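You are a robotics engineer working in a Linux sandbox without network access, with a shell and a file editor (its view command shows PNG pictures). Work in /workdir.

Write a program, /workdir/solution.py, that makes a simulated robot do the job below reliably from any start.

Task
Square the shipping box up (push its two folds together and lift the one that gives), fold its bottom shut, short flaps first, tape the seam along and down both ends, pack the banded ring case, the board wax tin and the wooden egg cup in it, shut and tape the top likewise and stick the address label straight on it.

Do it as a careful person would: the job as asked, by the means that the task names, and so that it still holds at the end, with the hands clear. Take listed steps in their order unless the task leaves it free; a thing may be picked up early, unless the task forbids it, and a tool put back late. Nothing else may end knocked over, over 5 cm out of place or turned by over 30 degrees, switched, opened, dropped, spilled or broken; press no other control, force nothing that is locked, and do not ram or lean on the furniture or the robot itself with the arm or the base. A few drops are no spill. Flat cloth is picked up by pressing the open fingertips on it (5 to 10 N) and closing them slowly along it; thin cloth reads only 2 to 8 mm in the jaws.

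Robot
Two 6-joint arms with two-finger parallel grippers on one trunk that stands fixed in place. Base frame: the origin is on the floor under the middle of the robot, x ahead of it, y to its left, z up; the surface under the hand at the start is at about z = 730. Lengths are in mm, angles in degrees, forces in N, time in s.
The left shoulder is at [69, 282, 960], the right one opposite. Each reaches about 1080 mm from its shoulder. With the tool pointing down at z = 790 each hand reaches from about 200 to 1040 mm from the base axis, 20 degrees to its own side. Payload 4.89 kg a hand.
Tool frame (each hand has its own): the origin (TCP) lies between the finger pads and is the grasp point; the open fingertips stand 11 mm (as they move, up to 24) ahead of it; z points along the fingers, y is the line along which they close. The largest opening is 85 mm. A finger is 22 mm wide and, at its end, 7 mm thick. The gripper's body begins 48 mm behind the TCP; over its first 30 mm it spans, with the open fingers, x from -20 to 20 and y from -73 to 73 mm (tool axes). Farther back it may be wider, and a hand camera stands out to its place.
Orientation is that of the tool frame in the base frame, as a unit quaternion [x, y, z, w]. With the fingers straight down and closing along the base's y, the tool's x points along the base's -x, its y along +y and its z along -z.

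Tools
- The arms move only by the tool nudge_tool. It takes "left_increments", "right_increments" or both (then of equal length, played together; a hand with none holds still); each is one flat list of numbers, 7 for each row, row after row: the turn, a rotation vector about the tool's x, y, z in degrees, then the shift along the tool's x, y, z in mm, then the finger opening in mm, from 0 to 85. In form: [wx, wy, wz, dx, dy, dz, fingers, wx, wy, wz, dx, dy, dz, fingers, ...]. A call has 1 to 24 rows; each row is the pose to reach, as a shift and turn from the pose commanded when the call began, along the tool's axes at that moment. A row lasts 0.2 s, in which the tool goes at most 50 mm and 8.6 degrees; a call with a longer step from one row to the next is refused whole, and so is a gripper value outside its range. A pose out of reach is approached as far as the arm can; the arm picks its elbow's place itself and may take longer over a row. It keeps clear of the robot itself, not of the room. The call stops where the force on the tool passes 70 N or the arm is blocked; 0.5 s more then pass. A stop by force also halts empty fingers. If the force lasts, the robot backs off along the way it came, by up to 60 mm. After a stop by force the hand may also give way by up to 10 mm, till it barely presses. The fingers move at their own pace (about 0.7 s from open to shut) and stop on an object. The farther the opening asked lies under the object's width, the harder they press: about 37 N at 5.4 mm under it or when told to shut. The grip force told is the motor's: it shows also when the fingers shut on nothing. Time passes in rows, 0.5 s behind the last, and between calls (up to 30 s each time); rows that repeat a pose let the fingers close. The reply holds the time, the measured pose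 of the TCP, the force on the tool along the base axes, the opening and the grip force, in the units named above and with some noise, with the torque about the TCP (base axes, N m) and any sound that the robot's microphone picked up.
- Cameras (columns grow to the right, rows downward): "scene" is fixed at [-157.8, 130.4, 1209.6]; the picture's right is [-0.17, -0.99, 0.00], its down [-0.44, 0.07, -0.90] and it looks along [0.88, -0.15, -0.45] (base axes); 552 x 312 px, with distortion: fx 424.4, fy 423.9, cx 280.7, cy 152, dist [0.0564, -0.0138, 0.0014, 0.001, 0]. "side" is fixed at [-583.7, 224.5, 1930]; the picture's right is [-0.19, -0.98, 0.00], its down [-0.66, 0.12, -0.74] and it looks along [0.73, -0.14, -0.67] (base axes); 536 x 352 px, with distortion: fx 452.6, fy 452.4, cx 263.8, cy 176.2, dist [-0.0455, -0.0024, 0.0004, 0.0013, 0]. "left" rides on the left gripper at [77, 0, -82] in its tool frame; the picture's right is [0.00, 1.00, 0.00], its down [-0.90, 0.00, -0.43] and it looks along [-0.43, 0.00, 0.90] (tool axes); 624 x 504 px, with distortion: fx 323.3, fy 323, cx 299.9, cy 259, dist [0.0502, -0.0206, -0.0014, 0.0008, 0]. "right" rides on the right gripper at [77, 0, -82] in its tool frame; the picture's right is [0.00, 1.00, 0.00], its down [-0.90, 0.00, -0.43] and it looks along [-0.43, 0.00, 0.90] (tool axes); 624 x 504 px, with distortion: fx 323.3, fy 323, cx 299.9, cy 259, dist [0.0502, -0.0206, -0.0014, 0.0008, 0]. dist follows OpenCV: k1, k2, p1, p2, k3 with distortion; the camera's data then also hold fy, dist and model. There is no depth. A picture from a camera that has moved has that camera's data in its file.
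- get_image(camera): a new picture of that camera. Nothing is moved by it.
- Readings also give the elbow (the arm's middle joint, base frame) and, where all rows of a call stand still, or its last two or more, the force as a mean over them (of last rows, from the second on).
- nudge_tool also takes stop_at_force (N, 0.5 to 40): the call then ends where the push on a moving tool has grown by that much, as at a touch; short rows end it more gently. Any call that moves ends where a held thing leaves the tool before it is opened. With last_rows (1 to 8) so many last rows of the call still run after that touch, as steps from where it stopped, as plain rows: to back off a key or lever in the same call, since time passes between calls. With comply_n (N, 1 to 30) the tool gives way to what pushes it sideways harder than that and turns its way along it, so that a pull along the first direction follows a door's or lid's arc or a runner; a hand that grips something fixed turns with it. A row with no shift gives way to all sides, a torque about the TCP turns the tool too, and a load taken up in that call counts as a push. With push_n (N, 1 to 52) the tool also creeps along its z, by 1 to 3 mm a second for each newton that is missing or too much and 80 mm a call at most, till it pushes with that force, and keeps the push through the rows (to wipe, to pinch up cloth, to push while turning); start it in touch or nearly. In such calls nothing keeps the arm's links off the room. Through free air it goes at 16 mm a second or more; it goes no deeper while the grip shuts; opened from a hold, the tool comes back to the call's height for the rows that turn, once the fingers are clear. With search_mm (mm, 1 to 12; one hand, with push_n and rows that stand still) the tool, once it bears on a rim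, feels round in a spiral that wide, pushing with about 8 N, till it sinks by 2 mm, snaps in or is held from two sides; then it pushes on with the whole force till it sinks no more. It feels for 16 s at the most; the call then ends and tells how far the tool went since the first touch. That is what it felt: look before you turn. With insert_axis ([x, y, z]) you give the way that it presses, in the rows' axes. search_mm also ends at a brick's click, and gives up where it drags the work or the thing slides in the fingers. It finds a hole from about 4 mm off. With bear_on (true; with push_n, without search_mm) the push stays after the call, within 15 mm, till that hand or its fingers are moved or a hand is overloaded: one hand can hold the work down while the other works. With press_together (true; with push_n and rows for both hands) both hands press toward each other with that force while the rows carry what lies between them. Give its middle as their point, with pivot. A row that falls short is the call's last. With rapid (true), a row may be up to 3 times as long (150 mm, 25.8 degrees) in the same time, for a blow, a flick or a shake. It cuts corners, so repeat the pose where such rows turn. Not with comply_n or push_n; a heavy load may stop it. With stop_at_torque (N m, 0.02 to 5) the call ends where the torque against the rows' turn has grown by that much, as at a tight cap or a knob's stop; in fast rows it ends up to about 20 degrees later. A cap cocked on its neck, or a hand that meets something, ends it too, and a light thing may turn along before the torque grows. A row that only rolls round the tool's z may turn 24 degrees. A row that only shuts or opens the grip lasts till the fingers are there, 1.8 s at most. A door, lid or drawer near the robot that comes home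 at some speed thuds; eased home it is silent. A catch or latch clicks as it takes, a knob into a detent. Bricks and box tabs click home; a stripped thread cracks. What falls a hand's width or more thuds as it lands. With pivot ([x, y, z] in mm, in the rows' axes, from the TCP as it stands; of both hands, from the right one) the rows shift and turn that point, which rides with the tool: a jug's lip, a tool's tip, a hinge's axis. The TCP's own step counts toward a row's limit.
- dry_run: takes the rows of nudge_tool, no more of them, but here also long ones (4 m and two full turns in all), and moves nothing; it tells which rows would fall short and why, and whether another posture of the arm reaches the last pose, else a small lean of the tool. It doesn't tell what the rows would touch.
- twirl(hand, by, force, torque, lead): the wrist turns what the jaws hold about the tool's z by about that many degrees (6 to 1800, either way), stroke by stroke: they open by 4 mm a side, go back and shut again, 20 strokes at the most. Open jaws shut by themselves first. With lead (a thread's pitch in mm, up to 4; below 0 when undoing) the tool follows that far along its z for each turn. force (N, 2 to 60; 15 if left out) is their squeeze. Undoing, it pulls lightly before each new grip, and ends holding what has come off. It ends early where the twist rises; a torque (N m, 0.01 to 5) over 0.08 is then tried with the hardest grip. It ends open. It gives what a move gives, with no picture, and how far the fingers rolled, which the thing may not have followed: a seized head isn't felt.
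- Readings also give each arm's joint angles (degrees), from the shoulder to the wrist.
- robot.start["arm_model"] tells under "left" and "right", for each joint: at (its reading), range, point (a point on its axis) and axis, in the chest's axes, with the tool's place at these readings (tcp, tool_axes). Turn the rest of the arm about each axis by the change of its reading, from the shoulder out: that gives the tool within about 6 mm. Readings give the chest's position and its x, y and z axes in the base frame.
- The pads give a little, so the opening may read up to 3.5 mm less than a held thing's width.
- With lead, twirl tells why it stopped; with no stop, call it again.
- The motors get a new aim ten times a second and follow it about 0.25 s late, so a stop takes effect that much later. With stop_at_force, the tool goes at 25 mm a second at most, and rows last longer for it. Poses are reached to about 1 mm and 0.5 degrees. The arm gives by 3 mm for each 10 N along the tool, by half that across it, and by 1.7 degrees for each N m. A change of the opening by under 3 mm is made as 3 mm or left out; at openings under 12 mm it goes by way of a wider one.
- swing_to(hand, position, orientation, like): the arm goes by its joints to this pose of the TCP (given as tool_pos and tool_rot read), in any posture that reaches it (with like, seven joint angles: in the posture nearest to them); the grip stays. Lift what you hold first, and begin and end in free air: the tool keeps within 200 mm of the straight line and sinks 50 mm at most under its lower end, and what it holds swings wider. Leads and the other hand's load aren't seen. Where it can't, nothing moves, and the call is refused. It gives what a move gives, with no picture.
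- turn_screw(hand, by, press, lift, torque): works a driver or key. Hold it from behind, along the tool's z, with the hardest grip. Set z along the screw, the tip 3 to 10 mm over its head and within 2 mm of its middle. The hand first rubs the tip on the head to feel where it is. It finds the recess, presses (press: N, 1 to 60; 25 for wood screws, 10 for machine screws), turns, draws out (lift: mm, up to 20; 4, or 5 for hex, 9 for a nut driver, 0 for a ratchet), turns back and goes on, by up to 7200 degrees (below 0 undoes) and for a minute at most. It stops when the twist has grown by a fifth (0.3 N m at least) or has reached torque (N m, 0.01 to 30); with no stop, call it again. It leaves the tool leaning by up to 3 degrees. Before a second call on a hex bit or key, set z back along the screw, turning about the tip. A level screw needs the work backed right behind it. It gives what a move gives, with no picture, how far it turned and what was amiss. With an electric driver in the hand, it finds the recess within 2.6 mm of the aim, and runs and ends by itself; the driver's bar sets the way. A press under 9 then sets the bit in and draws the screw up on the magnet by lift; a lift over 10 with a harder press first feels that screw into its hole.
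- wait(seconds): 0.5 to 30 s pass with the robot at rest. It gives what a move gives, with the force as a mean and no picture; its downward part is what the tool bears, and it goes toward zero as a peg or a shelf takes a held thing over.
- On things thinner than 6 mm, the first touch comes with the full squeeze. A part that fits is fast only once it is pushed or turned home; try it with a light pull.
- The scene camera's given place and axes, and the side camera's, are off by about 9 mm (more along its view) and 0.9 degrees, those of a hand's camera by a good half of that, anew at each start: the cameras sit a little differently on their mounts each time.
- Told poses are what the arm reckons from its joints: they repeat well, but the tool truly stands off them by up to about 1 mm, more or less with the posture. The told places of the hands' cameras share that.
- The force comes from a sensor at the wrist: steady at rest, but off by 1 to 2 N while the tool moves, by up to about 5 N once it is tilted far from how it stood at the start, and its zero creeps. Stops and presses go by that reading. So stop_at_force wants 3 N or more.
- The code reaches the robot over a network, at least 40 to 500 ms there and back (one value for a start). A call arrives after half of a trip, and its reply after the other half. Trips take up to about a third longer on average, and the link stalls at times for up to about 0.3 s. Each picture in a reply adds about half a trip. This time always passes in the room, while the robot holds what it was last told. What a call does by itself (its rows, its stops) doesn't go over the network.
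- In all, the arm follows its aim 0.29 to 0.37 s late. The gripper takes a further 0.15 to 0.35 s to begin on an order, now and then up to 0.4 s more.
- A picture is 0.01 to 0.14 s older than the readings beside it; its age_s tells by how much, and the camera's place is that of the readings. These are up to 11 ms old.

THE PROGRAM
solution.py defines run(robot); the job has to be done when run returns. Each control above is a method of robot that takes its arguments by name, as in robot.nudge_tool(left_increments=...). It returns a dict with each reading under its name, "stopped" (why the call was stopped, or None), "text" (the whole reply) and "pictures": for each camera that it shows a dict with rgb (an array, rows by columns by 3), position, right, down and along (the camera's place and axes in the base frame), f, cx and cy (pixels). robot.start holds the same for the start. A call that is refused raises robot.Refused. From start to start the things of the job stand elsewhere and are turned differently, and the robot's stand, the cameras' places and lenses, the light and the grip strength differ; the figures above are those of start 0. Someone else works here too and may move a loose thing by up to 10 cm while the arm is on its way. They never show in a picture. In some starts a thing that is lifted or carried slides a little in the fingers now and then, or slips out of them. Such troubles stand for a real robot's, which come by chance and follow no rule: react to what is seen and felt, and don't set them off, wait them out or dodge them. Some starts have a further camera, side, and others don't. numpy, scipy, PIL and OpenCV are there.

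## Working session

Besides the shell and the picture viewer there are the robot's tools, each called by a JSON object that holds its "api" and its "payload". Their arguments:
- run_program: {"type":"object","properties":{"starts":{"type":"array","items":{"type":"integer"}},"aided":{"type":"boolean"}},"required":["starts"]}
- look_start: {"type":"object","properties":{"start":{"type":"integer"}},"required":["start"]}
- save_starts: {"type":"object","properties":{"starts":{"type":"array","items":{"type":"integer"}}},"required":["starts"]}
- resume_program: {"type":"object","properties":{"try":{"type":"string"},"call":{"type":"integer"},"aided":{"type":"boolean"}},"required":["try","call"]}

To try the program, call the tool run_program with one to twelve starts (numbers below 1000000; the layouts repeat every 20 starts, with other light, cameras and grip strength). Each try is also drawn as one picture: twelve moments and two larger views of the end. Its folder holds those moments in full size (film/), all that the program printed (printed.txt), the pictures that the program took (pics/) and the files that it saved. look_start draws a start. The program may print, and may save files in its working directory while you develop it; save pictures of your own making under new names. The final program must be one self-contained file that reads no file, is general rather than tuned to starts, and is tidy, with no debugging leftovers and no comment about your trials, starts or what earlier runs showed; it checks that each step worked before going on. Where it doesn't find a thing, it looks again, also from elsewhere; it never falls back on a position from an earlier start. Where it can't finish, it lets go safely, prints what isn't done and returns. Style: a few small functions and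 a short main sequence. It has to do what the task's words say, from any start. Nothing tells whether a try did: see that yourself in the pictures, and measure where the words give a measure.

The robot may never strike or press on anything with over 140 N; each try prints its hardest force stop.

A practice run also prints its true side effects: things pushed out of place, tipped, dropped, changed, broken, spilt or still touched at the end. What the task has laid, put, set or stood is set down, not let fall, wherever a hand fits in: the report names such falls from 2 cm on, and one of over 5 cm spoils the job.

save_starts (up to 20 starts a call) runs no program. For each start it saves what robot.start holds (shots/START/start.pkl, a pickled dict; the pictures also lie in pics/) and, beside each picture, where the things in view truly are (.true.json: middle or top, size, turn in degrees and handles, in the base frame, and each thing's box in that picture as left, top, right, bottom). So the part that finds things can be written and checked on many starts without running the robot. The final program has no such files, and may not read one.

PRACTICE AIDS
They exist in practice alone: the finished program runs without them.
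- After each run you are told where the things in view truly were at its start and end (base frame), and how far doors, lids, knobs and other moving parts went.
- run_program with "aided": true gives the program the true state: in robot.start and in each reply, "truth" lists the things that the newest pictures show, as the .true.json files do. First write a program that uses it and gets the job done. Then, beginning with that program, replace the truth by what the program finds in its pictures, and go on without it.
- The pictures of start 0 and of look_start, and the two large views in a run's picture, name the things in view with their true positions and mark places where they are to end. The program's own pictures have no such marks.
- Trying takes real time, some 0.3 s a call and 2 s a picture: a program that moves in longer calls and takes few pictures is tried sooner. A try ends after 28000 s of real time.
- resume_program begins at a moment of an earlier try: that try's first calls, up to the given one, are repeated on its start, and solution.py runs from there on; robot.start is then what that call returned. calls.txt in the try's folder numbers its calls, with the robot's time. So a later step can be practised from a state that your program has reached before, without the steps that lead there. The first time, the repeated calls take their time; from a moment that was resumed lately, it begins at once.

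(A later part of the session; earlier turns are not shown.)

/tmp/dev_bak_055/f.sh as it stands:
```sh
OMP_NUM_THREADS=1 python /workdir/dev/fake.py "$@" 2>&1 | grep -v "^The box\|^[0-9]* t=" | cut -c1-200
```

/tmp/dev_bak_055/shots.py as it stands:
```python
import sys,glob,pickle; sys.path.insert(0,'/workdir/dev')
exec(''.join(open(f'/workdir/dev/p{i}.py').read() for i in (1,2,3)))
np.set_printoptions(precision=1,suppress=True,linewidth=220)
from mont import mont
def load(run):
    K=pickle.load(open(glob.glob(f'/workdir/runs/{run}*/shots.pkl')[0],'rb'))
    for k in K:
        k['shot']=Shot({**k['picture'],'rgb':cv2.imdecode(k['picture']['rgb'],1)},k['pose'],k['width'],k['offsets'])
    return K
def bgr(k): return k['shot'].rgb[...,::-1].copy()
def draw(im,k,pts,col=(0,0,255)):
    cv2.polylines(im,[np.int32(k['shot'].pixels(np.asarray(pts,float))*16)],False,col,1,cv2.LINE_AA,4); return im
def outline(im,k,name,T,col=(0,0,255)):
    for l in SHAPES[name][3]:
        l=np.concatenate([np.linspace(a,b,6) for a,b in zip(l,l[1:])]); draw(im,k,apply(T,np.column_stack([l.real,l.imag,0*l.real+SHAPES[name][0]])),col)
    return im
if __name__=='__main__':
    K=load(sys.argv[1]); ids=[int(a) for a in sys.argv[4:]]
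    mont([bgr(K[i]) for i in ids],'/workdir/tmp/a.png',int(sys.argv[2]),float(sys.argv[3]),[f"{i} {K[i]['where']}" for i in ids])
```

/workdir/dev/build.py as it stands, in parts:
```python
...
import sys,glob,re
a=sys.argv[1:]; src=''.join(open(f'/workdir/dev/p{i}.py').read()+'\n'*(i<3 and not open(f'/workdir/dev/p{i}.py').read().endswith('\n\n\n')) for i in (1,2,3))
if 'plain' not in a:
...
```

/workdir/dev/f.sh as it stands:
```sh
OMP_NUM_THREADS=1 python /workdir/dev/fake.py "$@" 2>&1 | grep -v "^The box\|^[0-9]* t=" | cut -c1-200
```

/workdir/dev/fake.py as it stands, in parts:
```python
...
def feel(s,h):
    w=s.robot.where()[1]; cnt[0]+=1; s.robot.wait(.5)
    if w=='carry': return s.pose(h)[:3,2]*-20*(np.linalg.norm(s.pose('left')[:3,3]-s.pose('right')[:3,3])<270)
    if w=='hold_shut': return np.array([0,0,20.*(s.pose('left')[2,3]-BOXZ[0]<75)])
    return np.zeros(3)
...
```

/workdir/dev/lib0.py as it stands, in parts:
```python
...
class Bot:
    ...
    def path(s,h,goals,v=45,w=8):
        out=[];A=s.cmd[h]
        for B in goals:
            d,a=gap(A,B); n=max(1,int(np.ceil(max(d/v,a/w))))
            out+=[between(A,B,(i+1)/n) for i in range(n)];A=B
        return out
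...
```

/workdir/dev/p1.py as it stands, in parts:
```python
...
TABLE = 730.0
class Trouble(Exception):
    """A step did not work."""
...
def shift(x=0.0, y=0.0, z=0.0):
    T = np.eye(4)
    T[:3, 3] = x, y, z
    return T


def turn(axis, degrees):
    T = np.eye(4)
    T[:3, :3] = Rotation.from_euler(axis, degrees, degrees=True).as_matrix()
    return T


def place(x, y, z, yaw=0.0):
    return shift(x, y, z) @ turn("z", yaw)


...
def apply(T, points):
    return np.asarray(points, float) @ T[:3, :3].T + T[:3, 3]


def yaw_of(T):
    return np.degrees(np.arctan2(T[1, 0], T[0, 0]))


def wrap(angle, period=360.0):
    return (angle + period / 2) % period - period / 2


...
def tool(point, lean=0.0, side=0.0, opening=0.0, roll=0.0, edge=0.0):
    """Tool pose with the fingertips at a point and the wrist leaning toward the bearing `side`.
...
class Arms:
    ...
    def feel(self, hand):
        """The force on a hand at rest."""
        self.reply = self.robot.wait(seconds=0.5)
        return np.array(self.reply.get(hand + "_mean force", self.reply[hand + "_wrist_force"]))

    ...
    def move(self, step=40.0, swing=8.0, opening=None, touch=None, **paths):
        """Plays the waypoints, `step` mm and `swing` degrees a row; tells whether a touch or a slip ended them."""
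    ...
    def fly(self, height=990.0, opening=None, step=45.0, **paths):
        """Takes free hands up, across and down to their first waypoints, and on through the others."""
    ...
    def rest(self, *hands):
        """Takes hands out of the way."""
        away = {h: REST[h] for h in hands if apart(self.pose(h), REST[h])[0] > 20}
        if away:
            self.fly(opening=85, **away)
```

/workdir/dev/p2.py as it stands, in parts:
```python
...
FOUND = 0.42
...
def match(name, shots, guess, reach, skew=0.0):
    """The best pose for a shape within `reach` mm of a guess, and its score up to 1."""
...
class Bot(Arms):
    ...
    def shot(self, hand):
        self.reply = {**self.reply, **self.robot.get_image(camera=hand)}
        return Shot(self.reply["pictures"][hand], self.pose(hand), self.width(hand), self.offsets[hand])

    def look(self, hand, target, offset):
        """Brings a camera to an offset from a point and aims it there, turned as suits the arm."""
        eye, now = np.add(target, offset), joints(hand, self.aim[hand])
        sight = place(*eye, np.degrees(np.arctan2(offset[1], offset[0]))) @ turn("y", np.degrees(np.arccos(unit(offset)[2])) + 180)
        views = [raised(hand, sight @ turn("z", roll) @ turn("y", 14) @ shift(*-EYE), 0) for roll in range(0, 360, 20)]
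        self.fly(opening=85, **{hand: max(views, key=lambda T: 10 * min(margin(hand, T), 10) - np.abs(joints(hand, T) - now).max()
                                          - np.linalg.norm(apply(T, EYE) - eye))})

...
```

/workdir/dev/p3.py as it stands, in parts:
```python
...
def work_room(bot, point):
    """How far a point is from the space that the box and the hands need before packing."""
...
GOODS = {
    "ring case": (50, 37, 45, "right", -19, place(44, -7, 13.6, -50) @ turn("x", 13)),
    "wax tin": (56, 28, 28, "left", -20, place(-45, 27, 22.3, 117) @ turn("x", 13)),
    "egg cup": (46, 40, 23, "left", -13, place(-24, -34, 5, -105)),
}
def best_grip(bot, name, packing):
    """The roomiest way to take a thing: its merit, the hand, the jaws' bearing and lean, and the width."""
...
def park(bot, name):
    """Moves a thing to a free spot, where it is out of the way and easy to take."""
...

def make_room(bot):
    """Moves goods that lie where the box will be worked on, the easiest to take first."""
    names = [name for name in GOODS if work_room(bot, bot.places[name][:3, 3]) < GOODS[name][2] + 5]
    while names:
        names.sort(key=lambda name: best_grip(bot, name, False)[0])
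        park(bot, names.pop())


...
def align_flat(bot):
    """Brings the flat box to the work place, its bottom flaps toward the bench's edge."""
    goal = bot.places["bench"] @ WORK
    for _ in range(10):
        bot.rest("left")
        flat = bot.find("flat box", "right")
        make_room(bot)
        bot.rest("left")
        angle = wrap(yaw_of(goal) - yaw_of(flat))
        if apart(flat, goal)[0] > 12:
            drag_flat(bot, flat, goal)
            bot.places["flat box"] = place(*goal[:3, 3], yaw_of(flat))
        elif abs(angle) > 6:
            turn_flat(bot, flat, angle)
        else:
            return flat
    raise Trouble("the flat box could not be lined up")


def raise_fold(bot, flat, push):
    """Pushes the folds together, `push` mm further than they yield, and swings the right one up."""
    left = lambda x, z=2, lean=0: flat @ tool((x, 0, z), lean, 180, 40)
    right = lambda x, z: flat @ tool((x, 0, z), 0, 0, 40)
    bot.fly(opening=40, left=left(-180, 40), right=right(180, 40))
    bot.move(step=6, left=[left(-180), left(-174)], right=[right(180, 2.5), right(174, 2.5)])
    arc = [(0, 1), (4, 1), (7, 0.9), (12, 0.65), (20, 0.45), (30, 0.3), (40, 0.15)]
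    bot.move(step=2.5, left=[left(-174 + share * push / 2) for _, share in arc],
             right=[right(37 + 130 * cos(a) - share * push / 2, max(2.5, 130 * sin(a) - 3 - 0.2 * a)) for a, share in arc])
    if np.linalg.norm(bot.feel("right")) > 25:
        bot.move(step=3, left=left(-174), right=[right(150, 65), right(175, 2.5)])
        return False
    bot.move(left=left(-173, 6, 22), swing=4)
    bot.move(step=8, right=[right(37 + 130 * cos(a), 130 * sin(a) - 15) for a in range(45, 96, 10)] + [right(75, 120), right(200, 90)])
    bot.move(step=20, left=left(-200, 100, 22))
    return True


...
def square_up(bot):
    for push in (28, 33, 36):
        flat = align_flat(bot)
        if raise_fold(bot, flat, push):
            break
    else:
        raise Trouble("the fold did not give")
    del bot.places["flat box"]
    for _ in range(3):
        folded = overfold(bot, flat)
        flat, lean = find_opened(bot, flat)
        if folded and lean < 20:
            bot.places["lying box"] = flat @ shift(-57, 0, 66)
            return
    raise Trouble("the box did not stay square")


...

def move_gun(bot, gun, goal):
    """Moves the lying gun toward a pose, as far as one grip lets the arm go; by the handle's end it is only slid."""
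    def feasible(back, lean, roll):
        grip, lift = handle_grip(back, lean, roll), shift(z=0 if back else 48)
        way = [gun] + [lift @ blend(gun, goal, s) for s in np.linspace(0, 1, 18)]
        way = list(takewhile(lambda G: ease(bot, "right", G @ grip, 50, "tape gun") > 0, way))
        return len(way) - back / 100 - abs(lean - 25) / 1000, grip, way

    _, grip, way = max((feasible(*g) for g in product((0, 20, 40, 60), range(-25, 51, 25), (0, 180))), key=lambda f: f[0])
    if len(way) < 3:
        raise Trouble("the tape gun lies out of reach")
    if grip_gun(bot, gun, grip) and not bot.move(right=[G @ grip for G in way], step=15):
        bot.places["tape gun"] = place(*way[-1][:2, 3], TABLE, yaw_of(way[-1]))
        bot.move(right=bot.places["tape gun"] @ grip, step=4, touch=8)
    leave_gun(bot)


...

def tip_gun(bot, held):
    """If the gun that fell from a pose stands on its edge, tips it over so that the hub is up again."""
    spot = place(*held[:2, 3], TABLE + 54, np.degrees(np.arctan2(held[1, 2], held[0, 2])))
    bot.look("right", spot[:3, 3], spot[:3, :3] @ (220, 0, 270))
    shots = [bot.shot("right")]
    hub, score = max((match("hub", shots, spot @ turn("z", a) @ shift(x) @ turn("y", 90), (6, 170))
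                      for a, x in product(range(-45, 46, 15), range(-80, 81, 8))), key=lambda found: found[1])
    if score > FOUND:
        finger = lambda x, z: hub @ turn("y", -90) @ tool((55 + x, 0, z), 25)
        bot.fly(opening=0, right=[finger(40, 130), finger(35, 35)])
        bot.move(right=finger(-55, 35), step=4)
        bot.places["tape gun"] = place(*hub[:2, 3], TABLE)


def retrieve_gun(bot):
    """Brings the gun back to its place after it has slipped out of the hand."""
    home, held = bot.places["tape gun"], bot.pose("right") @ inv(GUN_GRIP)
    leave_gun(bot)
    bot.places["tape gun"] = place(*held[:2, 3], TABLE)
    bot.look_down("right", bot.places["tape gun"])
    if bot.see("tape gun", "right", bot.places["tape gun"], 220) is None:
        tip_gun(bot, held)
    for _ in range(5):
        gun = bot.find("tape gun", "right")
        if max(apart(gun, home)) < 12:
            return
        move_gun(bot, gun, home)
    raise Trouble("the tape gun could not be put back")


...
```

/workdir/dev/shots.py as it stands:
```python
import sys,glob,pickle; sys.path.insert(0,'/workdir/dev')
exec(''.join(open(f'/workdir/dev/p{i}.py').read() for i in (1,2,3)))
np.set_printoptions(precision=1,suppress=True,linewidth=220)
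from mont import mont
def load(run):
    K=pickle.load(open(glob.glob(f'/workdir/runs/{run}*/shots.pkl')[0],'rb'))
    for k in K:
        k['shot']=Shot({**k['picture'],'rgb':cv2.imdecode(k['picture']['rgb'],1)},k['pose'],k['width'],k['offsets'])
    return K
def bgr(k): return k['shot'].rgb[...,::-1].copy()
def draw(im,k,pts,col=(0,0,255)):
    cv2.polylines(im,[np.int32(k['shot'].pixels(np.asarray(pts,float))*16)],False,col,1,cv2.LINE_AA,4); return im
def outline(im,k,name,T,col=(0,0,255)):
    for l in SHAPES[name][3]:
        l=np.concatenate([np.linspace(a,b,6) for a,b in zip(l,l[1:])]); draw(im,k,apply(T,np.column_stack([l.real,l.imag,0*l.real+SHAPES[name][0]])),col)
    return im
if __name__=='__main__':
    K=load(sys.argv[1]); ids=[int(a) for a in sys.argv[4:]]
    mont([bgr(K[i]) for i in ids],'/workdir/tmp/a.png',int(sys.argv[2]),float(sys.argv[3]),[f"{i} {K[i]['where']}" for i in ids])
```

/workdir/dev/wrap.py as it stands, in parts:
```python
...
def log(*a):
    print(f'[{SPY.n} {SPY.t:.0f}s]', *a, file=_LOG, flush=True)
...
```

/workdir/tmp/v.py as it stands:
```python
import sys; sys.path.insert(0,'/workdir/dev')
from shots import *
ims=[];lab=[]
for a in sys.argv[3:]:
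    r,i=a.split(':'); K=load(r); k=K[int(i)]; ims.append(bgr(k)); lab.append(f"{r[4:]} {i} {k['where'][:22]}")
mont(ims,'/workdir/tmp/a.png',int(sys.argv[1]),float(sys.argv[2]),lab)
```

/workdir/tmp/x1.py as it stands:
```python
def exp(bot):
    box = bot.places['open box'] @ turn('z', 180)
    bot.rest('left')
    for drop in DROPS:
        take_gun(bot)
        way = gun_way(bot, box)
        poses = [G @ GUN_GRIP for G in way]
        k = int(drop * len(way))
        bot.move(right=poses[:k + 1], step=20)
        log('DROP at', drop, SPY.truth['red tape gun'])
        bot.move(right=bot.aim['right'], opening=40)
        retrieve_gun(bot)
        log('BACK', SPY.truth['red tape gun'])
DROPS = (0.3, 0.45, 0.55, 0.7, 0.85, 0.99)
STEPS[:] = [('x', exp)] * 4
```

```bash
cd /workdir && cut -c1-240 runs/056_start2/log.txt
```

```text
[131 0s] ===== 3 x
[131 0s] > take_gun
[134 325s]   pic 0 T [575.0, -242.0, 841.0] -33.0 90 btf=1 bw=90 lw=90 rw=90
[134 325s] match tape gun 0.75 [ 979. -313.  730.] 54.7 off [ 2.1 -1.9] 1.8
[137 338s] > gun_is_at
[138 338s]   pic 1 T [575.0, -242.0, 841.0] -33.0 90 btf=1 bw=90 lw=90 rw=90
[138 338s] match hub 0.78 [ 991.1 -281.1  730. ] 54.7 off [-2.  0.] -0.0
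[138 338s] < gun_is_at True
[141 349s]   TRUE red tape gun [980.0, -317.0, 759.0] -> [856.0, -366.0, 865.0] 65.0 tilt 50
[141 349s] DROP at 0.3 {'name': 'red tape gun', 'centre': [856.0, -366.0, 865.0], 'size': [307.0, 125.0, 58.0], 'yaw': 65.0, 'tilt': 50, 'foot_top_z': [754.0, 976.0], 'handles': [[831.0, -447.0, 907.0]]}
[142 351s]   TRUE red tape gun [856.0, -366.0, 865.0] -> [971.0, -404.0, 759.0] 113.0 tilt 0
[142 351s] > retrieve_gun
[147 358s]   pic 2 T [575.0, -242.0, 841.0] -33.0 90 btf=1 bw=90 lw=90 rw=90
[147 358s] match tape gun 0.70 [ 968.6 -404.9  730. ] 111.3 off [ 97.1 -26.9] 111.3
[150 363s]   pic 3 T [575.0, -242.0, 841.0] -33.0 90 btf=1 bw=90 lw=90 rw=90
[150 363s] match tape gun 0.69 [ 968.6 -404.9  730. ] 111.3 off [ 97.1 -26.9] 111.3
[150 363s] > move_gun
[156 382s]   TRUE red tape gun [971.0, -404.0, 759.0] -> [973.0, -391.0, 791.0] 105.0 tilt 13
[157 386s]   TRUE red tape gun [973.0, -391.0, 791.0] -> [973.0, -393.0, 759.0] 105.0 tilt 0
[162 393s]   pic 4 T [575.0, -242.0, 841.0] -33.0 90 btf=1 bw=90 lw=90 rw=90
[162 393s] match tape gun 0.75 [ 970.2 -391.8  730. ] 104.3 off [ 2.1 -0.9] -0.4
[162 393s] > move_gun
[162 393s] FAILED Trouble('the tape gun lies out of reach') step:1330 exp:1230 wrapped:1283 retrieve_gun:1009 wrapped:1283 move_gun:963
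```

```bash
cd /workdir && cat > dev/ed.py <<'E'
def sub(f,a,b,n=1):
    s=open(f).read(); assert s.count(a)==n,(s.count(a),a); open(f,'w').write(s.replace(a,b))
def between(f,a,b,new):
    s=open(f).read(); i=s.index(a); j=s.index(b,i); open(f,'w').write(s[:i]+new+s[j:])
p1,p2,p3=(f'/workdir/dev/p{i}.py' for i in (1,2,3))
E
python - <<'E'
import sys; sys.path.insert(0,'/workdir/dev')
from ed import *
sub(p3,'''def move_gun(bot, gun, goal):''','''def drag_gun(bot, gun):
    """Slides the gun toward the robot under fingertips pressed on its hub."""
    finger = lambda x, z: shift(*apply(gun, (35, 8.5, 56))) @ tool((x, 0, z), 45, 180)
    bot.fly(880, opening=0, right=finger(22, 25))
    if bot.move(right=finger(22, -10), step=3, touch=6):
        T = shift(z=-2) @ bot.aim["right"]
        bot.move(right=[T, shift(-90) @ T, shift(-90, 0, 40) @ T], step=8)


def move_gun(bot, gun, goal):''')
sub(p3,'''    if len(way) < 3:
        raise Trouble("the tape gun lies out of reach")
    if grip_gun''','''    if len(way) < 3:
        drag_gun(bot, gun)
    elif grip_gun''')
E
python dev/build.py from 053_start2 3 last 3 extra tmp/x1.py
```

```text
resume 053_start2 131
```

{"api": "resume_program", "payload": {"try": "053_start2", "call": 131, "aided": true}}

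```text
start 2: the program ran to its end; ended at 497 s after 74 calls; force stops 0; side effects: none; picture: runs/057_start2/film.png
truly, at the start (base frame, mm): shipping box middle [680.0, -149.0, 732.0], turned -81.0 degrees; banded ring case middle [888.0, -304.0, 748.0], turned 36.0 degrees; shipping box inside top [641.0, -156.0, 798.0], turned -81.0 degrees; board wax tin middle [641.0, 27.0, 744.0], turned -130.0 degrees; wooden egg cup middle [471.0, -64.0, 750.0], turned -77.0 degrees; address label middle [670.0, 166.0, 805.0], turned -51.0 degrees; wrapping paper roll middle [760.0, 293.0, 855.0], turned -45.0 degrees; shipping box right bottom flap middle [633.0, -319.0, 734.0], turned to -0.0 degrees (shut 90.0, open 0.0); shipping box back bottom flap middle [624.0, -290.0, 740.0], turned to 0.0 degrees (shut 90.0, open 0.0); label feeder middle [672.0, 168.0, 767.0], turned -51.0 degrees; shipping box right wall middle [707.0, -307.0, 734.0], turned to 2.0 degrees (shut 90.0, open 0.0); shipping box back wall middle [702.0, -277.0, 740.0], turned to 178.0 degrees (shut 90.0, open 0.0); shipping box right top flap middle [780.0, -295.0, 734.0], turned to -0.0 degrees (shut 90.0, open 0.0); shipping box back top flap middle [779.0, -264.0, 740.0], turned to 0.0 degrees (shut 90.0, open 0.0); shipping box front bottom flap middle [603.0, -162.0, 732.0], turned to 0.0 degrees (shut 90.0, open 0.0); shipping box left bottom flap middle [602.0, -132.0, 738.0], turned to 0.0 degrees (shut 90.0, open 0.0)
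truly, at the end (base frame, mm): shipping box middle [587.0, -223.0, 841.0], turned -31.0 degrees; banded ring case middle [482.0, 57.0, 748.0], turned 30.0 degrees; shipping box inside top [621.0, -166.0, 881.0], turned -31.0 degrees; board wax tin middle [641.0, 27.0, 744.0], turned -130.0 degrees; wooden egg cup middle [471.0, -64.0, 750.0], turned -77.0 degrees; address label middle [670.0, 166.0, 805.0], turned -51.0 degrees; shipping box front bottom flap middle [585.0, -225.0, 920.0], turned to -3.8 degrees (shut 90.0, open 0.0); shipping box left bottom flap middle [539.0, -117.0, 916.0], turned to 0.1 degrees (shut 90.0, open 0.0); shipping box right bottom flap middle [709.0, -218.0, 916.0], turned to -6.5 degrees (shut 90.0, open 0.0); shipping box front top flap middle [586.0, -224.0, 763.0], turned to -1.0 degrees (shut 90.0, open 0.0); shipping box left wall middle [539.0, -117.0, 841.0], turned to 88.3 degrees (shut 90.0, open 0.0); shipping box right wall middle [706.0, -216.0, 841.0], turned to 88.3 degrees (shut 90.0, open 0.0); wrapping paper roll middle [760.0, 293.0, 855.0], turned -45.0 degrees; shipping box back bottom flap middle [658.0, -110.0, 920.0], turned to 0.1 degrees (shut 90.0, open 0.0); shipping box left top flap middle [539.0, -117.0, 767.0], turned to 0.0 degrees (shut 90.0, open 0.0); shipping box back wall middle [658.0, -110.0, 841.0], turned to 91.7 degrees (shut 90.0, open 0.0)
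truly, parts that move: shipping box right bottom flap turns from 90 (shut) to 0 (open) degrees: -0 at the start, -6.5 to -0 on the way, -6.5 at the end; shipping box back bottom flap turns from 90 (shut) to 0 (open) degrees: 0 at the start, 0 to 0.1 on the way, 0.1 at the end; shipping box right wall turns from 90 (shut) to 0 (open) degrees: 2 at the start, 2 to 89.7 on the way, 88.3 at the end; shipping box back wall turns from 90 (shut) to 0 (open) degrees: 178 at the start, 90.3 to 178 on the way, 91.7 at the end; shipping box right top flap turns from 90 (shut) to 0 (open) degrees: -0 at the start, -0.1 to -0 on the way, -0.1 at the end; shipping box back top flap turns from 90 (shut) to 0 (open) degrees: 0 at the start, 0 to 1.6 on the way, 1.5 at the end; shipping box front bottom flap turns from 90 (shut) to 0 (open) degrees: 0 at the start, -3.8 to 0 on the way, -3.8 at the end; shipping box left bottom flap turns from 90 (shut) to 0 (open) degrees: 0 at the start, 0 to 0.1 on the way, 0.1 at the end
Stopped: the tape gun was not found. Not done: x.
calls 205, 497 s
```

```bash
cd /workdir && grep -v "  pic\|gun_is_at\|match hub 0.[78]" runs/057_start2/log.txt | sed "s/'name': 'red tape gun', //; s/'size[^]]*], //; s/, 'foot.*//; s/red tape gun//" | cut -c1-150
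```

```text
[131 0s] ===== 3 x
[131 0s] > take_gun
[134 325s] match tape gun 0.75 [ 979. -313.  730.] 54.7 off [ 2.1 -1.9] 1.8
[141 349s]   TRUE  [979.0, -316.0, 759.0] -> [855.0, -366.0, 867.0] 66.0 tilt 50
[141 349s] DROP at 0.3 {'centre': [855.0, -366.0, 867.0], 'yaw': 66.0, 'tilt': 50
[142 351s]   TRUE  [855.0, -366.0, 867.0] -> [926.0, -417.0, 759.0] 92.0 tilt 0
[142 351s] > retrieve_gun
[147 358s] match tape gun 0.70 [ 923.6 -415.9  730. ] 90.4 off [ 53.1 -36.9] 90.4
[150 363s] match tape gun 0.70 [ 922.6 -415.9  730. ] 90.8 off [ 52.1 -36.9] 90.8
[150 363s] > move_gun
[156 384s]   TRUE  [925.0, -417.0, 759.0] -> [980.0, -313.0, 797.0] 55.0 tilt 15
[157 388s]   TRUE  [980.0, -313.0, 797.0] -> [979.0, -315.0, 760.0] 55.0 tilt 0
[162 397s] match tape gun 0.74 [ 979.6 -312.1  730. ] 54.4 off [1.1 0.1] -0.4
[162 397s] BACK {'centre': [979.0, -315.0, 759.0], 'yaw': 55.0, 'tilt': 0
[162 397s] > take_gun
[165 401s] match tape gun 0.75 [ 979.  -312.7  730. ] 54.4 off [-0.9  0.1] 0.0
[172 425s]   TRUE  [980.0, -316.0, 759.0] -> [851.0, -363.0, 875.0] 63.0 tilt 70
[173 427s] DROP at 0.45 {'centre': [849.0, -363.0, 876.0], 'yaw': 61.0, 'tilt': 80
[174 429s]   TRUE  [849.0, -363.0, 876.0] -> [833.0, -356.0, 840.0] 96.0 tilt 81
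[174 429s] > retrieve_gun
[175 431s]   TRUE  [833.0, -356.0, 840.0] -> [833.0, -328.0, 817.0] 93.0 tilt 90
[176 433s]   TRUE  [833.0, -328.0, 817.0] -> [839.0, -284.0, 817.0] 97.0 tilt 90
[176 433s]   JUMP  [833.0, -328.0, 817.0] -> [839.0, -284.0, 817.0] 97.0 hand 117 leave_gun:950<retrieve_gun:1009
[179 438s] match tape gun 0.19 [1102.8 -322.5  730. ] 45.9 off [231.1  56.1] 45.9
[179 438s] > tip_gun
[182 444s] match hub 0.55 [ 869.6 -263.5  779. ] -170.9 off [   5. -114.] 0.0
[182 444s] match hub 0.47 [ 861.4 -262.8  795. ] -170.9 off [ -11. -116.] 0.0
[182 444s] match hub 0.43 [ 852.2 -256.1  808. ] -170.9 off [ -24. -124.] 0.0
[185 459s]   TRUE  [839.0, -284.0, 817.0] -> [905.0, -275.0, 817.0] 95.0 tilt 90
[188 464s] match tape gun 0.25 [ 927.7 -287.4  730. ] 108.8 off [ 58.1 -23.9] 108.8
[191 469s] match tape gun 0.23 [1085.7 -380.4  730. ] -136.3 off [ 216.1 -116.9] -136.3
[194 474s] match tape gun 0.19 [ 753.6 -143.2  730. ] 57.0 off [-150.9  225.1] 57.0
[197 480s] match tape gun 0.21 [ 517.8 -226.4  730. ] 159.1 off [-202.9  -41.9] 159.1
[200 485s] match tape gun 0.20 [ 517.9 -192.5  730. ] -45.6 off [ -18.9 -191.9] -45.6
[200 485s] FAILED Trouble('the tape gun was not found') step:1339 exp:1239 wrapped:1292 retrieve_gun:1015 find:488 locate:481
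```

```bash
cd /workdir && python - <<'E'
import sys; sys.path.insert(0,'/workdir/dev')
from ed import *
sub(p3,'''tool((55 + x, 0, z), 25)
        bot.fly(opening=0, right=[finger(40, 130), finger(35, 35)])
        bot.move(right=finger(-55, 35), step=4)''','''tool((x, 0, z), 15)
        bot.fly(opening=0, right=[finger(90, 130), finger(85, 28)])
        bot.move(right=[finger(66, 28), finger(40, 48), finger(15, 53), finger(-20, 50)], step=4)''')
E
sed -i "s/bot.places\['open box'\]/bot.places['shut box']/; s/DROPS = .*/DROPS = (0.45, 0.55, 0.7, 0.85, 0.99)/; s/\* 4/* 5/" tmp/x1.py
python dev/build.py from 053_start2 4 last 4 extra tmp/x1.py
cat > dev/gl.sh <<'E'
grep -v "  pic\|gun_is_at\|match hub 0.[78]" /workdir/runs/$1*/log.txt | sed "s/'name': 'red tape gun', //; s/'size[^]]*], //; s/, 'foot.*//; s/red tape gun//" | cut -c1-150
E
```

```text
resume 053_start2 224
```

{"api": "resume_program", "payload": {"try": "053_start2", "call": 224, "aided": true}}

```text
start 2: the program ran to its end; ended at 732 s after 77 calls; force stops 0; side effects: none; picture: runs/058_start2/film.png
truly, at the start (base frame, mm): shipping box middle [680.0, -149.0, 732.0], turned -81.0 degrees; banded ring case middle [888.0, -304.0, 748.0], turned 36.0 degrees; shipping box inside top [641.0, -156.0, 798.0], turned -81.0 degrees; board wax tin middle [641.0, 27.0, 744.0], turned -130.0 degrees; wooden egg cup middle [471.0, -64.0, 750.0], turned -77.0 degrees; address label middle [670.0, 166.0, 805.0], turned -51.0 degrees; wrapping paper roll middle [760.0, 293.0, 855.0], turned -45.0 degrees; shipping box right bottom flap middle [633.0, -319.0, 734.0], turned to -0.0 degrees (shut 90.0, open 0.0); shipping box back bottom flap middle [624.0, -290.0, 740.0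], turned to 0.0 degrees (shut 90.0, open 0.0); label feeder middle [672.0, 168.0, 767.0], turned -51.0 degrees; shipping box right wall middle [707.0, -307.0, 734.0], turned to 2.0 degrees (shut 90.0, open 0.0); shipping box back wall middle [702.0, -277.0, 740.0], turned to 178.0 degrees (shut 90.0, open 0.0); shipping box right top flap middle [780.0, -295.0, 734.0], turned to -0.0 degrees (shut 90.0, open 0.0); shipping box back top flap middle [779.0, -264.0, 740.0], turned to 0.0 degrees (shut 90.0, open 0.0); shipping box front bottom flap middle [603.0, -162.0, 732.0], turned to 0.0 degrees (shut 90.0, open 0.0); shipping box left bottom flap middle [602.0, -132.0, 738.0], turned to 0.0 degrees (shut 90.0, open 0.0)
truly, at the end (base frame, mm): shipping box middle [571.0, -241.0, 841.0], turned -25.0 degrees; banded ring case middle [482.0, 57.0, 748.0], turned 30.0 degrees; shipping box inside top [598.0, -181.0, 881.0], turned -25.0 degrees; board wax tin middle [641.0, 27.0, 744.0], turned -130.0 degrees; wooden egg cup middle [471.0, -64.0, 750.0], turned -77.0 degrees; address label middle [670.0, 166.0, 805.0], turned -51.0 degrees; shipping box front bottom flap middle [585.0, -211.0, 887.0], turned to 90.3 degrees (shut 90.0, open 0.0); shipping box left bottom flap middle [543.0, -157.0, 883.0], turned to 90.0 degrees (shut 90.0, open 0.0); shipping box right bottom flap middle [660.0, -207.0, 883.0], turned to 90.0 degrees (shut 90.0, open 0.0); shipping box left wall middle [513.0, -142.0, 841.0], turned to 87.0 degrees (shut 90.0, open 0.0); shipping box back bottom flap middle [618.0, -153.0, 887.0], turned to 90.3 degrees (shut 90.0, open 0.0); shipping box front top flap middle [571.0, -241.0, 763.0], turned to 0.5 degrees (shut 90.0, open 0.0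); shipping box right wall middle [690.0, -222.0, 841.0], turned to 87.0 degrees (shut 90.0, open 0.0); wrapping paper roll middle [760.0, 293.0, 855.0], turned -45.0 degrees; shipping box left top flap middle [513.0, -142.0, 767.0], turned to 0.0 degrees (shut 90.0, open 0.0); shipping box back wall middle [632.0, -123.0, 841.0], turned to 93.0 degrees (shut 90.0, open 0.0)
truly, parts that move: shipping box right bottom flap turns from 90 (shut) to 0 (open) degrees: -0 at the start, -0 to 115.1 on the way, 90 at the end; shipping box back bottom flap turns from 90 (shut) to 0 (open) degrees: 0 at the start, 0 to 90.4 on the way, 90.3 at the end; shipping box right wall turns from 90 (shut) to 0 (open) degrees: 2 at the start, 2 to 89.7 on the way, 87 at the end; shipping box back wall turns from 90 (shut) to 0 (open) degrees: 178 at the start, 90.3 to 178 on the way, 93 at the end; shipping box right top flap turns from 90 (shut) to 0 (open) degrees: -0 at the start, -0.1 to 0.7 on the way, 0.7 at the end; shipping box back top flap turns from 90 (shut) to 0 (open) degrees: 0 at the start, -0.4 to 1.7 on the way, 1.4 at the end; shipping box front bottom flap turns from 90 (shut) to 0 (open) degrees: 0 at the start, 0 to 91.6 on the way, 90.3 at the end; shipping box left bottom flap turns from 90 (shut) to 0 (open) degrees: 0 at the start, 0 to 115.9 on the way, 90 at the end
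Stopped: the tape gun was not found. Not done: x.
calls 301, 731 s
```

```bash
cd /workdir && sh dev/gl.sh 058
```

```text
[224 0s] ===== 4 x
[224 0s] > take_gun
[227 558s] match tape gun 0.74 [ 976.7 -316.8  730. ] 53.6 off [-2.9 -0.9] -0.4
[233 575s]   TRUE  [977.0, -320.0, 760.0] -> [858.0, -351.0, 875.0] 66.0 tilt 75
[234 576s] DROP at 0.45 {'centre': [857.0, -352.0, 875.0], 'yaw': 65.0, 'tilt': 80
[235 580s]   TRUE  [857.0, -352.0, 875.0] -> [838.0, -347.0, 843.0] 101.0 tilt 80
[235 580s] > retrieve_gun
[236 582s]   TRUE  [838.0, -347.0, 843.0] -> [839.0, -314.0, 817.0] 94.0 tilt 90
[237 584s]   TRUE  [839.0, -314.0, 817.0] -> [841.0, -296.0, 814.0] 96.0 tilt 90
[237 584s]   JUMP  [839.0, -314.0, 817.0] -> [841.0, -296.0, 814.0] 96.0 hand 120 leave_gun:950<retrieve_gun:1009
[238 585s]   TRUE  [841.0, -296.0, 814.0] -> [853.0, -403.0, 779.0] 96.0 tilt 90
[238 585s]   JUMP  [841.0, -296.0, 814.0] -> [853.0, -403.0, 779.0] 96.0 hand 201 fly:264<look:458
[240 589s] match tape gun 0.22 [1107.  -318.2  730. ] 45.9 off [226.1  48.1] 45.9
[240 589s] > tip_gun
[243 595s] match hub 0.44 [ 887.9 -360.7  765. ] -167.7 off [19. -4.] -0.0
[243 595s] match hub 0.44 [ 878.4 -354.6  783. ] -167.7 off [  1. -12.] -0.0
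[243 595s] match hub 0.41 [ 870.4 -355.3  793. ] -167.7 off [ -9. -13.] -0.0
[246 610s]   TRUE  [853.0, -403.0, 779.0] -> [956.0, -396.0, 759.0] 84.0 tilt 0
[250 617s] match tape gun 0.67 [ 953.5 -395.5  730. ] 82.3 off [ 75.1 -40.9] 82.3
[250 617s] > move_gun
[255 633s]   TRUE  [955.0, -396.0, 759.0] -> [980.0, -317.0, 796.0] 54.0 tilt 15
[256 636s]   TRUE  [980.0, -317.0, 796.0] -> [979.0, -318.0, 759.0] 53.0 tilt 0
[261 645s] match tape gun 0.74 [ 978.7 -315.7  730. ] 53.2 off [ 2.1 -0.9] -0.4
[261 645s] BACK {'centre': [979.0, -318.0, 759.0], 'yaw': 53.0, 'tilt': 0
[261 645s] > take_gun
[264 649s] match tape gun 0.75 [ 978.7 -315.6  730. ] 53.2 off [0.1 0.1] 0.0
[271 673s]   TRUE  [979.0, -319.0, 760.0] -> [858.0, -352.0, 876.0] 67.0 tilt 74
[272 675s]   TRUE  [858.0, -352.0, 876.0] -> [852.0, -349.0, 877.0] 70.0 tilt 91
[272 675s] DROP at 0.55 {'centre': [852.0, -349.0, 877.0], 'yaw': 70.0, 'tilt': 91
[273 677s]   TRUE  [852.0, -349.0, 877.0] -> [795.0, -312.0, 817.0] 113.0 tilt 90
[273 677s] > retrieve_gun
[275 680s]   TRUE  [795.0, -312.0, 817.0] -> [803.0, -320.0, 809.0] 111.0 tilt 90
[275 680s]   JUMP  [795.0, -312.0, 817.0] -> [803.0, -320.0, 809.0] 111.0 hand 129 leave_gun:950<retrieve_gun:1009
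[276 681s]   TRUE  [803.0, -320.0, 809.0] -> [835.0, -405.0, 779.0] 110.0 tilt 90
[276 681s]   JUMP  [803.0, -320.0, 809.0] -> [835.0, -405.0, 779.0] 110.0 hand 202 fly:264<look:458
[278 686s] match tape gun 0.22 [1103.3 -322.1  730. ] 45.2 off [223.1  37.1] 45.2
[278 686s] > tip_gun
[284 699s] match tape gun 0.18 [ 829.3 -408.1  730. ] 107.7 off [-50.9 -48.9] 107.7
[287 703s] match tape gun 0.24 [1119.3 -307.1  730. ] 45.6 off [239.1  52.1] 45.6
[290 708s] match tape gun 0.24 [1142.6 -291.2  730. ] 44.1 off [238.1  77.1] 44.1
[293 714s] match tape gun 0.21 [799.8   4.6 730. ] 130.5 off [ 79.1 189.1] 130.5
[296 720s] match tape gun 0.20 [544.9 221.5 730. ] 44.5 off [  8.1 222.1] 44.5
[296 720s] FAILED Trouble('the tape gun was not found') step:1339 exp:1239 wrapped:1292 retrieve_gun:1015 find:488 locate:481
```

```bash
cd /workdir && grep "pic\|tip_gun" runs/058_start2/log.txt | cut -c1-40 | tr '\n' ' '; python tmp/v.py 3 0.8 058_start2:2 058_start2:3 058_start2:8 058_start2:9 057_start2:8 057_start2:9
```

```text
[227 558s]   pic 0 T [578.0, -247.0, 841 [230 564s]   pic 1 T [578.0, -247.0, 841 [240 589s]   pic 2 T [578.0, -247.0, 841 [240 589s] > tip_gun [243 595s]   pic 3 T [578.0, -247.0, 841 [250 617s]   pic 4 T [578.0, -247.0, 841 [261 645s]   pic 5 T [578.0, -247.0, 841 [264 649s]   pic 6 T [578.0, -247.0, 841 [268 662s]   pic 7 T [578.0, -247.0, 841 [278 686s]   pic 8 T [571.0, -241.0, 841 [278 686s] > tip_gun [281 692s]   pic 9 T [571.0, -241.0, 841 [284 699s]   pic 10 T [571.0, -241.0, 84 [287 703s]   pic 11 T [571.0, -241.0, 84 [290 708s]   pic 12 T [571.0, -241.0, 84 [293 714s]   pic 13 T [571.0, -241.0, 84 [296 720s]   pic 14 T [571.0, -241.0, 84 
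```

View /workdir/tmp/a.png

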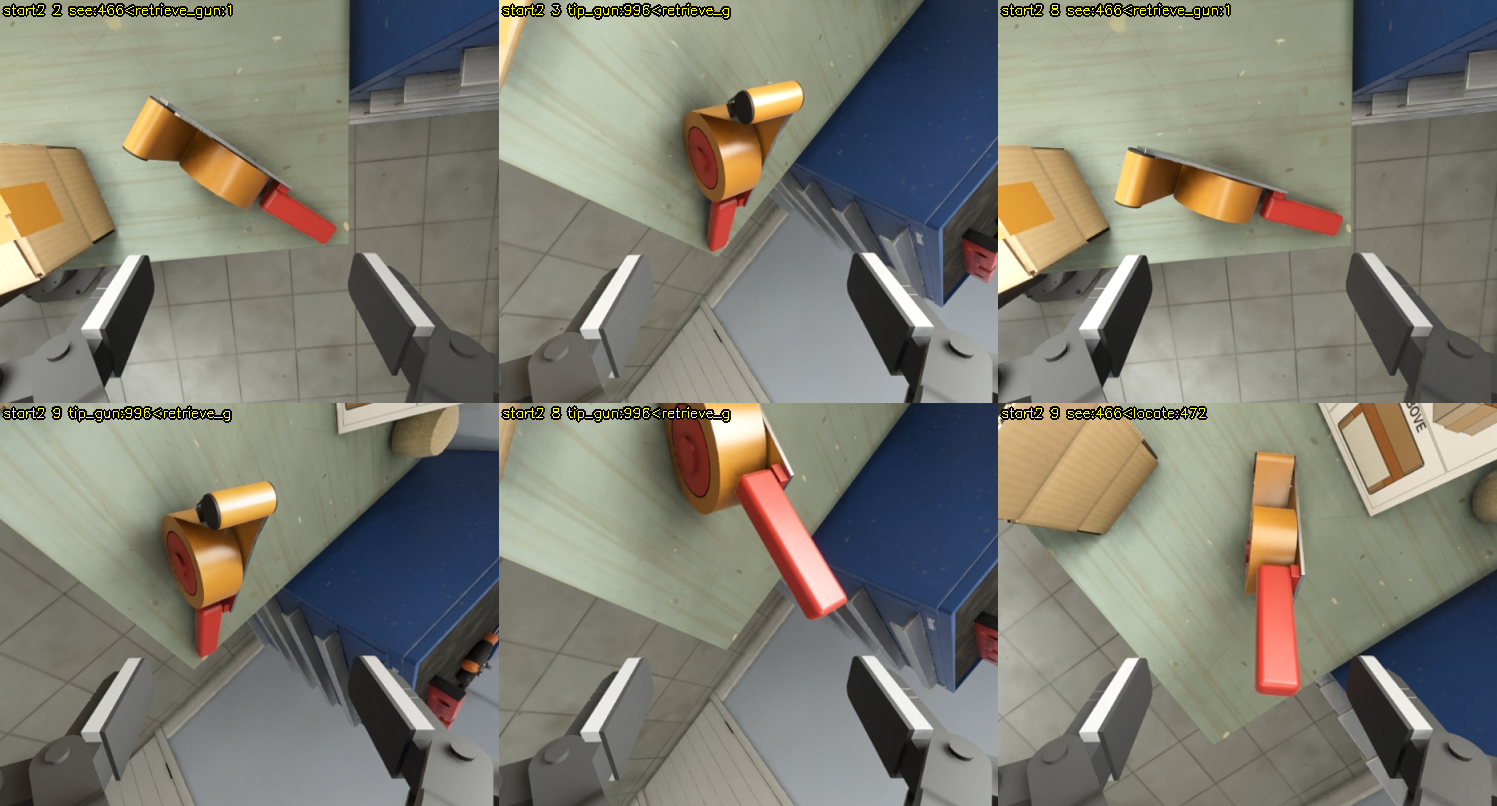

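```bash
cd /workdir && python - <<'E'
import sys; sys.path.insert(0,'/workdir/dev')
from ed import *
between(p3,'def tip_gun(bot, held):','def retrieve_gun','''def tip_gun(bot, held):
    """If the gun that fell from a pose stands on its edge, tips it over so that the hub is up again."""
    for bearing in np.degrees(np.arctan2(held[1, 2], held[0, 2])) + (20, 60, -20):
        spot = place(*held[:2, 3], TABLE + 54, bearing)
        bot.look("right", spot[:3, 3], spot[:3, :3] @ (220, 0, 250))
        shots = [bot.shot("right")]
        hub, score = max((match("hub", shots, spot @ turn("z", a) @ shift(x) @ turn("y", 90), (6, 170))
                          for a, x in product(range(-45, 46, 15), range(-130, 51, 6))), key=lambda found: found[1])
        if score > FOUND:
            finger = lambda x, z: hub @ turn("y", -90) @ tool((x, 0, z), 15)
            bot.fly(opening=0, right=[finger(90, 130), finger(85, 28)])
            bot.move(right=[finger(66, 28), finger(40, 48), finger(15, 53), finger(-20, 50)], step=4)
            bot.places["tape gun"] = place(*hub[:2, 3], TABLE)
            return


''')
sub(p3,'np.degrees(np.arctan2(held[1, 2], held[0, 2])) + (20, 60, -20)','np.degrees(np.arctan2(held[1, 2], held[0, 2])) + np.array([20, 60, -20])')
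E
grep -h "match lying" runs/05[23]*/log.txt | awk 'NR%3==1' | cut -c1-100; grep -l "" runs/0[34]*/log.txt | head -0; grep -h -A3 "< raise_fold True" runs/04*/log.txt | head -20
```

```text
[105 264s] match lying box 0.64 [594.3 -66.1 795. ] -56.1 off [-22.2  18.8] -14.1
[127 265s] match lying box 0.63 [742.3 -63.9 795. ] -64.9 off [-28.2  17.8] -14.9
[92 241s] match lying box 0.52 [ 569.1 -166.3  795. ] -57.7 off [-24.2  22.8] -13.3
[107 255s] match lying box 0.50 [597.5 -63.2 795. ] -55.8 off [-25.2  18.8] -13.7
[88 224s] match lying box 0.32 [634.8 -23.7 795. ] -63.1 off [-25.2  15.8] -13.3
[93 237s] match lying box 0.62 [634.6 -32.4 795. ] -63.1 off [-29.2  17.8] -14.9
[127 266s] match lying box 0.60 [743.7 -65.2 795. ] -64.4 off [-27.2  17.8] -15.3
[101 224s] match lying box 0.72 [ 612.8 -152.   795. ] -61.1 off [-6.2 13.8] -14.9
[119 333s] match lying box 0.62 [ 563.1 -170.3  795. ] -55.8 off [-22.2  20.8] -13.7
[78 219s] match lying box 0.57 [ 708.7 -102.1  795. ] -55.0 off [-20.2  25.8] -14.1
[115 271s] match lying box 0.70 [595.2 -64.4 795. ] -57.7 off [-27.2  19.8] -13.3
[92 232s] match lying box 0.60 [ 643.2 -168.   795. ] -63.0 off [-23.2  22.8] -14.1
[88 227s] match lying box 0.62 [637.2 -22.8 795. ] -63.2 off [-26.2  14.8] -13.7
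```

```bash
cd /workdir && python - <<'E'
import sys; sys.path.insert(0,'/workdir/dev')
from ed import *
sub(p3,'''        make_room(bot)
        bot.rest("left")
        angle = wrap(yaw_of(goal) - yaw_of(flat))
        if apart''','''        angle = wrap(yaw_of(goal) - yaw_of(flat))
        if make_room(bot):
            continue
        if apart''')
sub(p3,'''the easiest to take first."""
    names = [name for name in GOODS if work_room(bot, bot.places[name][:3, 3]) < GOODS[name][2] + 5]
    while names:
        names.sort(key=lambda name: best_grip(bot, name, False)[0])
        park(bot, names.pop())
''','''the easiest to take first; tells whether there were any."""
    names = [name for name in GOODS if work_room(bot, bot.places[name][:3, 3]) < GOODS[name][2] + 5]
    crowded = bool(names)
    while names:
        names.sort(key=lambda name: best_grip(bot, name, False)[0])
        park(bot, names.pop())
    return crowded
''')
sub(p3,'''if np.linalg.norm(bot.feel("right")) > 25:''','''if not 9 < np.linalg.norm(bot.feel("right")) < 28:''')
sub(p3,'for push in (28, 33, 36):','for push in (28, 33, 36, 39, 42):')
E
OMP_NUM_THREADS=1 timeout 570 sh dev/f.sh 0 1 2 3 10 13 15 16
```

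```text
Stopped: the fold did not give. Not done: square the box up, stand it bottom up, shut and tape its bottom, turn it upright, pack the goods, shut and tape its top, stick the label on.
Stopped: the fold did not give. Not done: square the box up, stand it bottom up, shut and tape its bottom, turn it upright, pack the goods, shut and tape its top, stick the label on.
Stopped: the fold did not give. Not done: square the box up, stand it bottom up, shut and tape its bottom, turn it upright, pack the goods, shut and tape its top, stick the label on.
Stopped: the fold did not give. Not done: square the box up, stand it bottom up, shut and tape its bottom, turn it upright, pack the goods, shut and tape its top, stick the label on.
Stopped: the fold did not give. Not done: square the box up, stand it bottom up, shut and tape its bottom, turn it upright, pack the goods, shut and tape its top, stick the label on.
Stopped: the fold did not give. Not done: square the box up, stand it bottom up, shut and tape its bottom, turn it upright, pack the goods, shut and tape its top, stick the label on.
Stopped: the fold did not give. Not done: square the box up, stand it bottom up, shut and tape its bottom, turn it upright, pack the goods, shut and tape its top, stick the label on.
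Stopped: the fold did not give. Not done: square the box up, stand it bottom up, shut and tape its bottom, turn it upright, pack the goods, shut and tape its top, stick the label on.
park/park/pick                                    tape gunr   n=1 worst 0 @2  [2]
pick/grasp/jaws                                   tape gunr   n=1 worst 0 @2  [2]
turn_flat/turn_flat/m                             ikl         n=1 worst -3 @16 [  24.   81.    9.   90.   90. -111.] [16]
```

```bash
cd /workdir && python - <<'E'
import sys; sys.path.insert(0,'/workdir/dev')
from ed import *
sub('dev/fake.py',"    if w=='hold_shut'","    if w=='raise_fold': return np.array([0,0,20.])\n    if w=='hold_shut'")
sub(p3,'''    for _ in range(10):
        bot.rest("left")''','''    for _ in range(12):
        bot.rest("left")''')
E
OMP_NUM_THREADS=1 timeout 570 sh dev/f.sh 0 1 3 10 13 15; python dev/build.py
```

```text
mapstar/square_up/overfold                        tabl        n=6 worst -8 @3  [0, 1, 3, 10, 13, 15]
take_gun/take_gun/grip_gun                        ring caser  n=1 worst 5 @1  [1]
grip_gun/grasp/jaws                               ring caser  n=1 worst 5 @1  [1]
seal/lay_tape/return_gun                          ring caser  n=1 worst 5 @1  [1]
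return_gun/leave_gun/jaws                         ring caser  n=1 worst 5 @1  [1]
turn_upright/tip_over/carry                       trunkl      n=1 worst 19 @15  [15]
```

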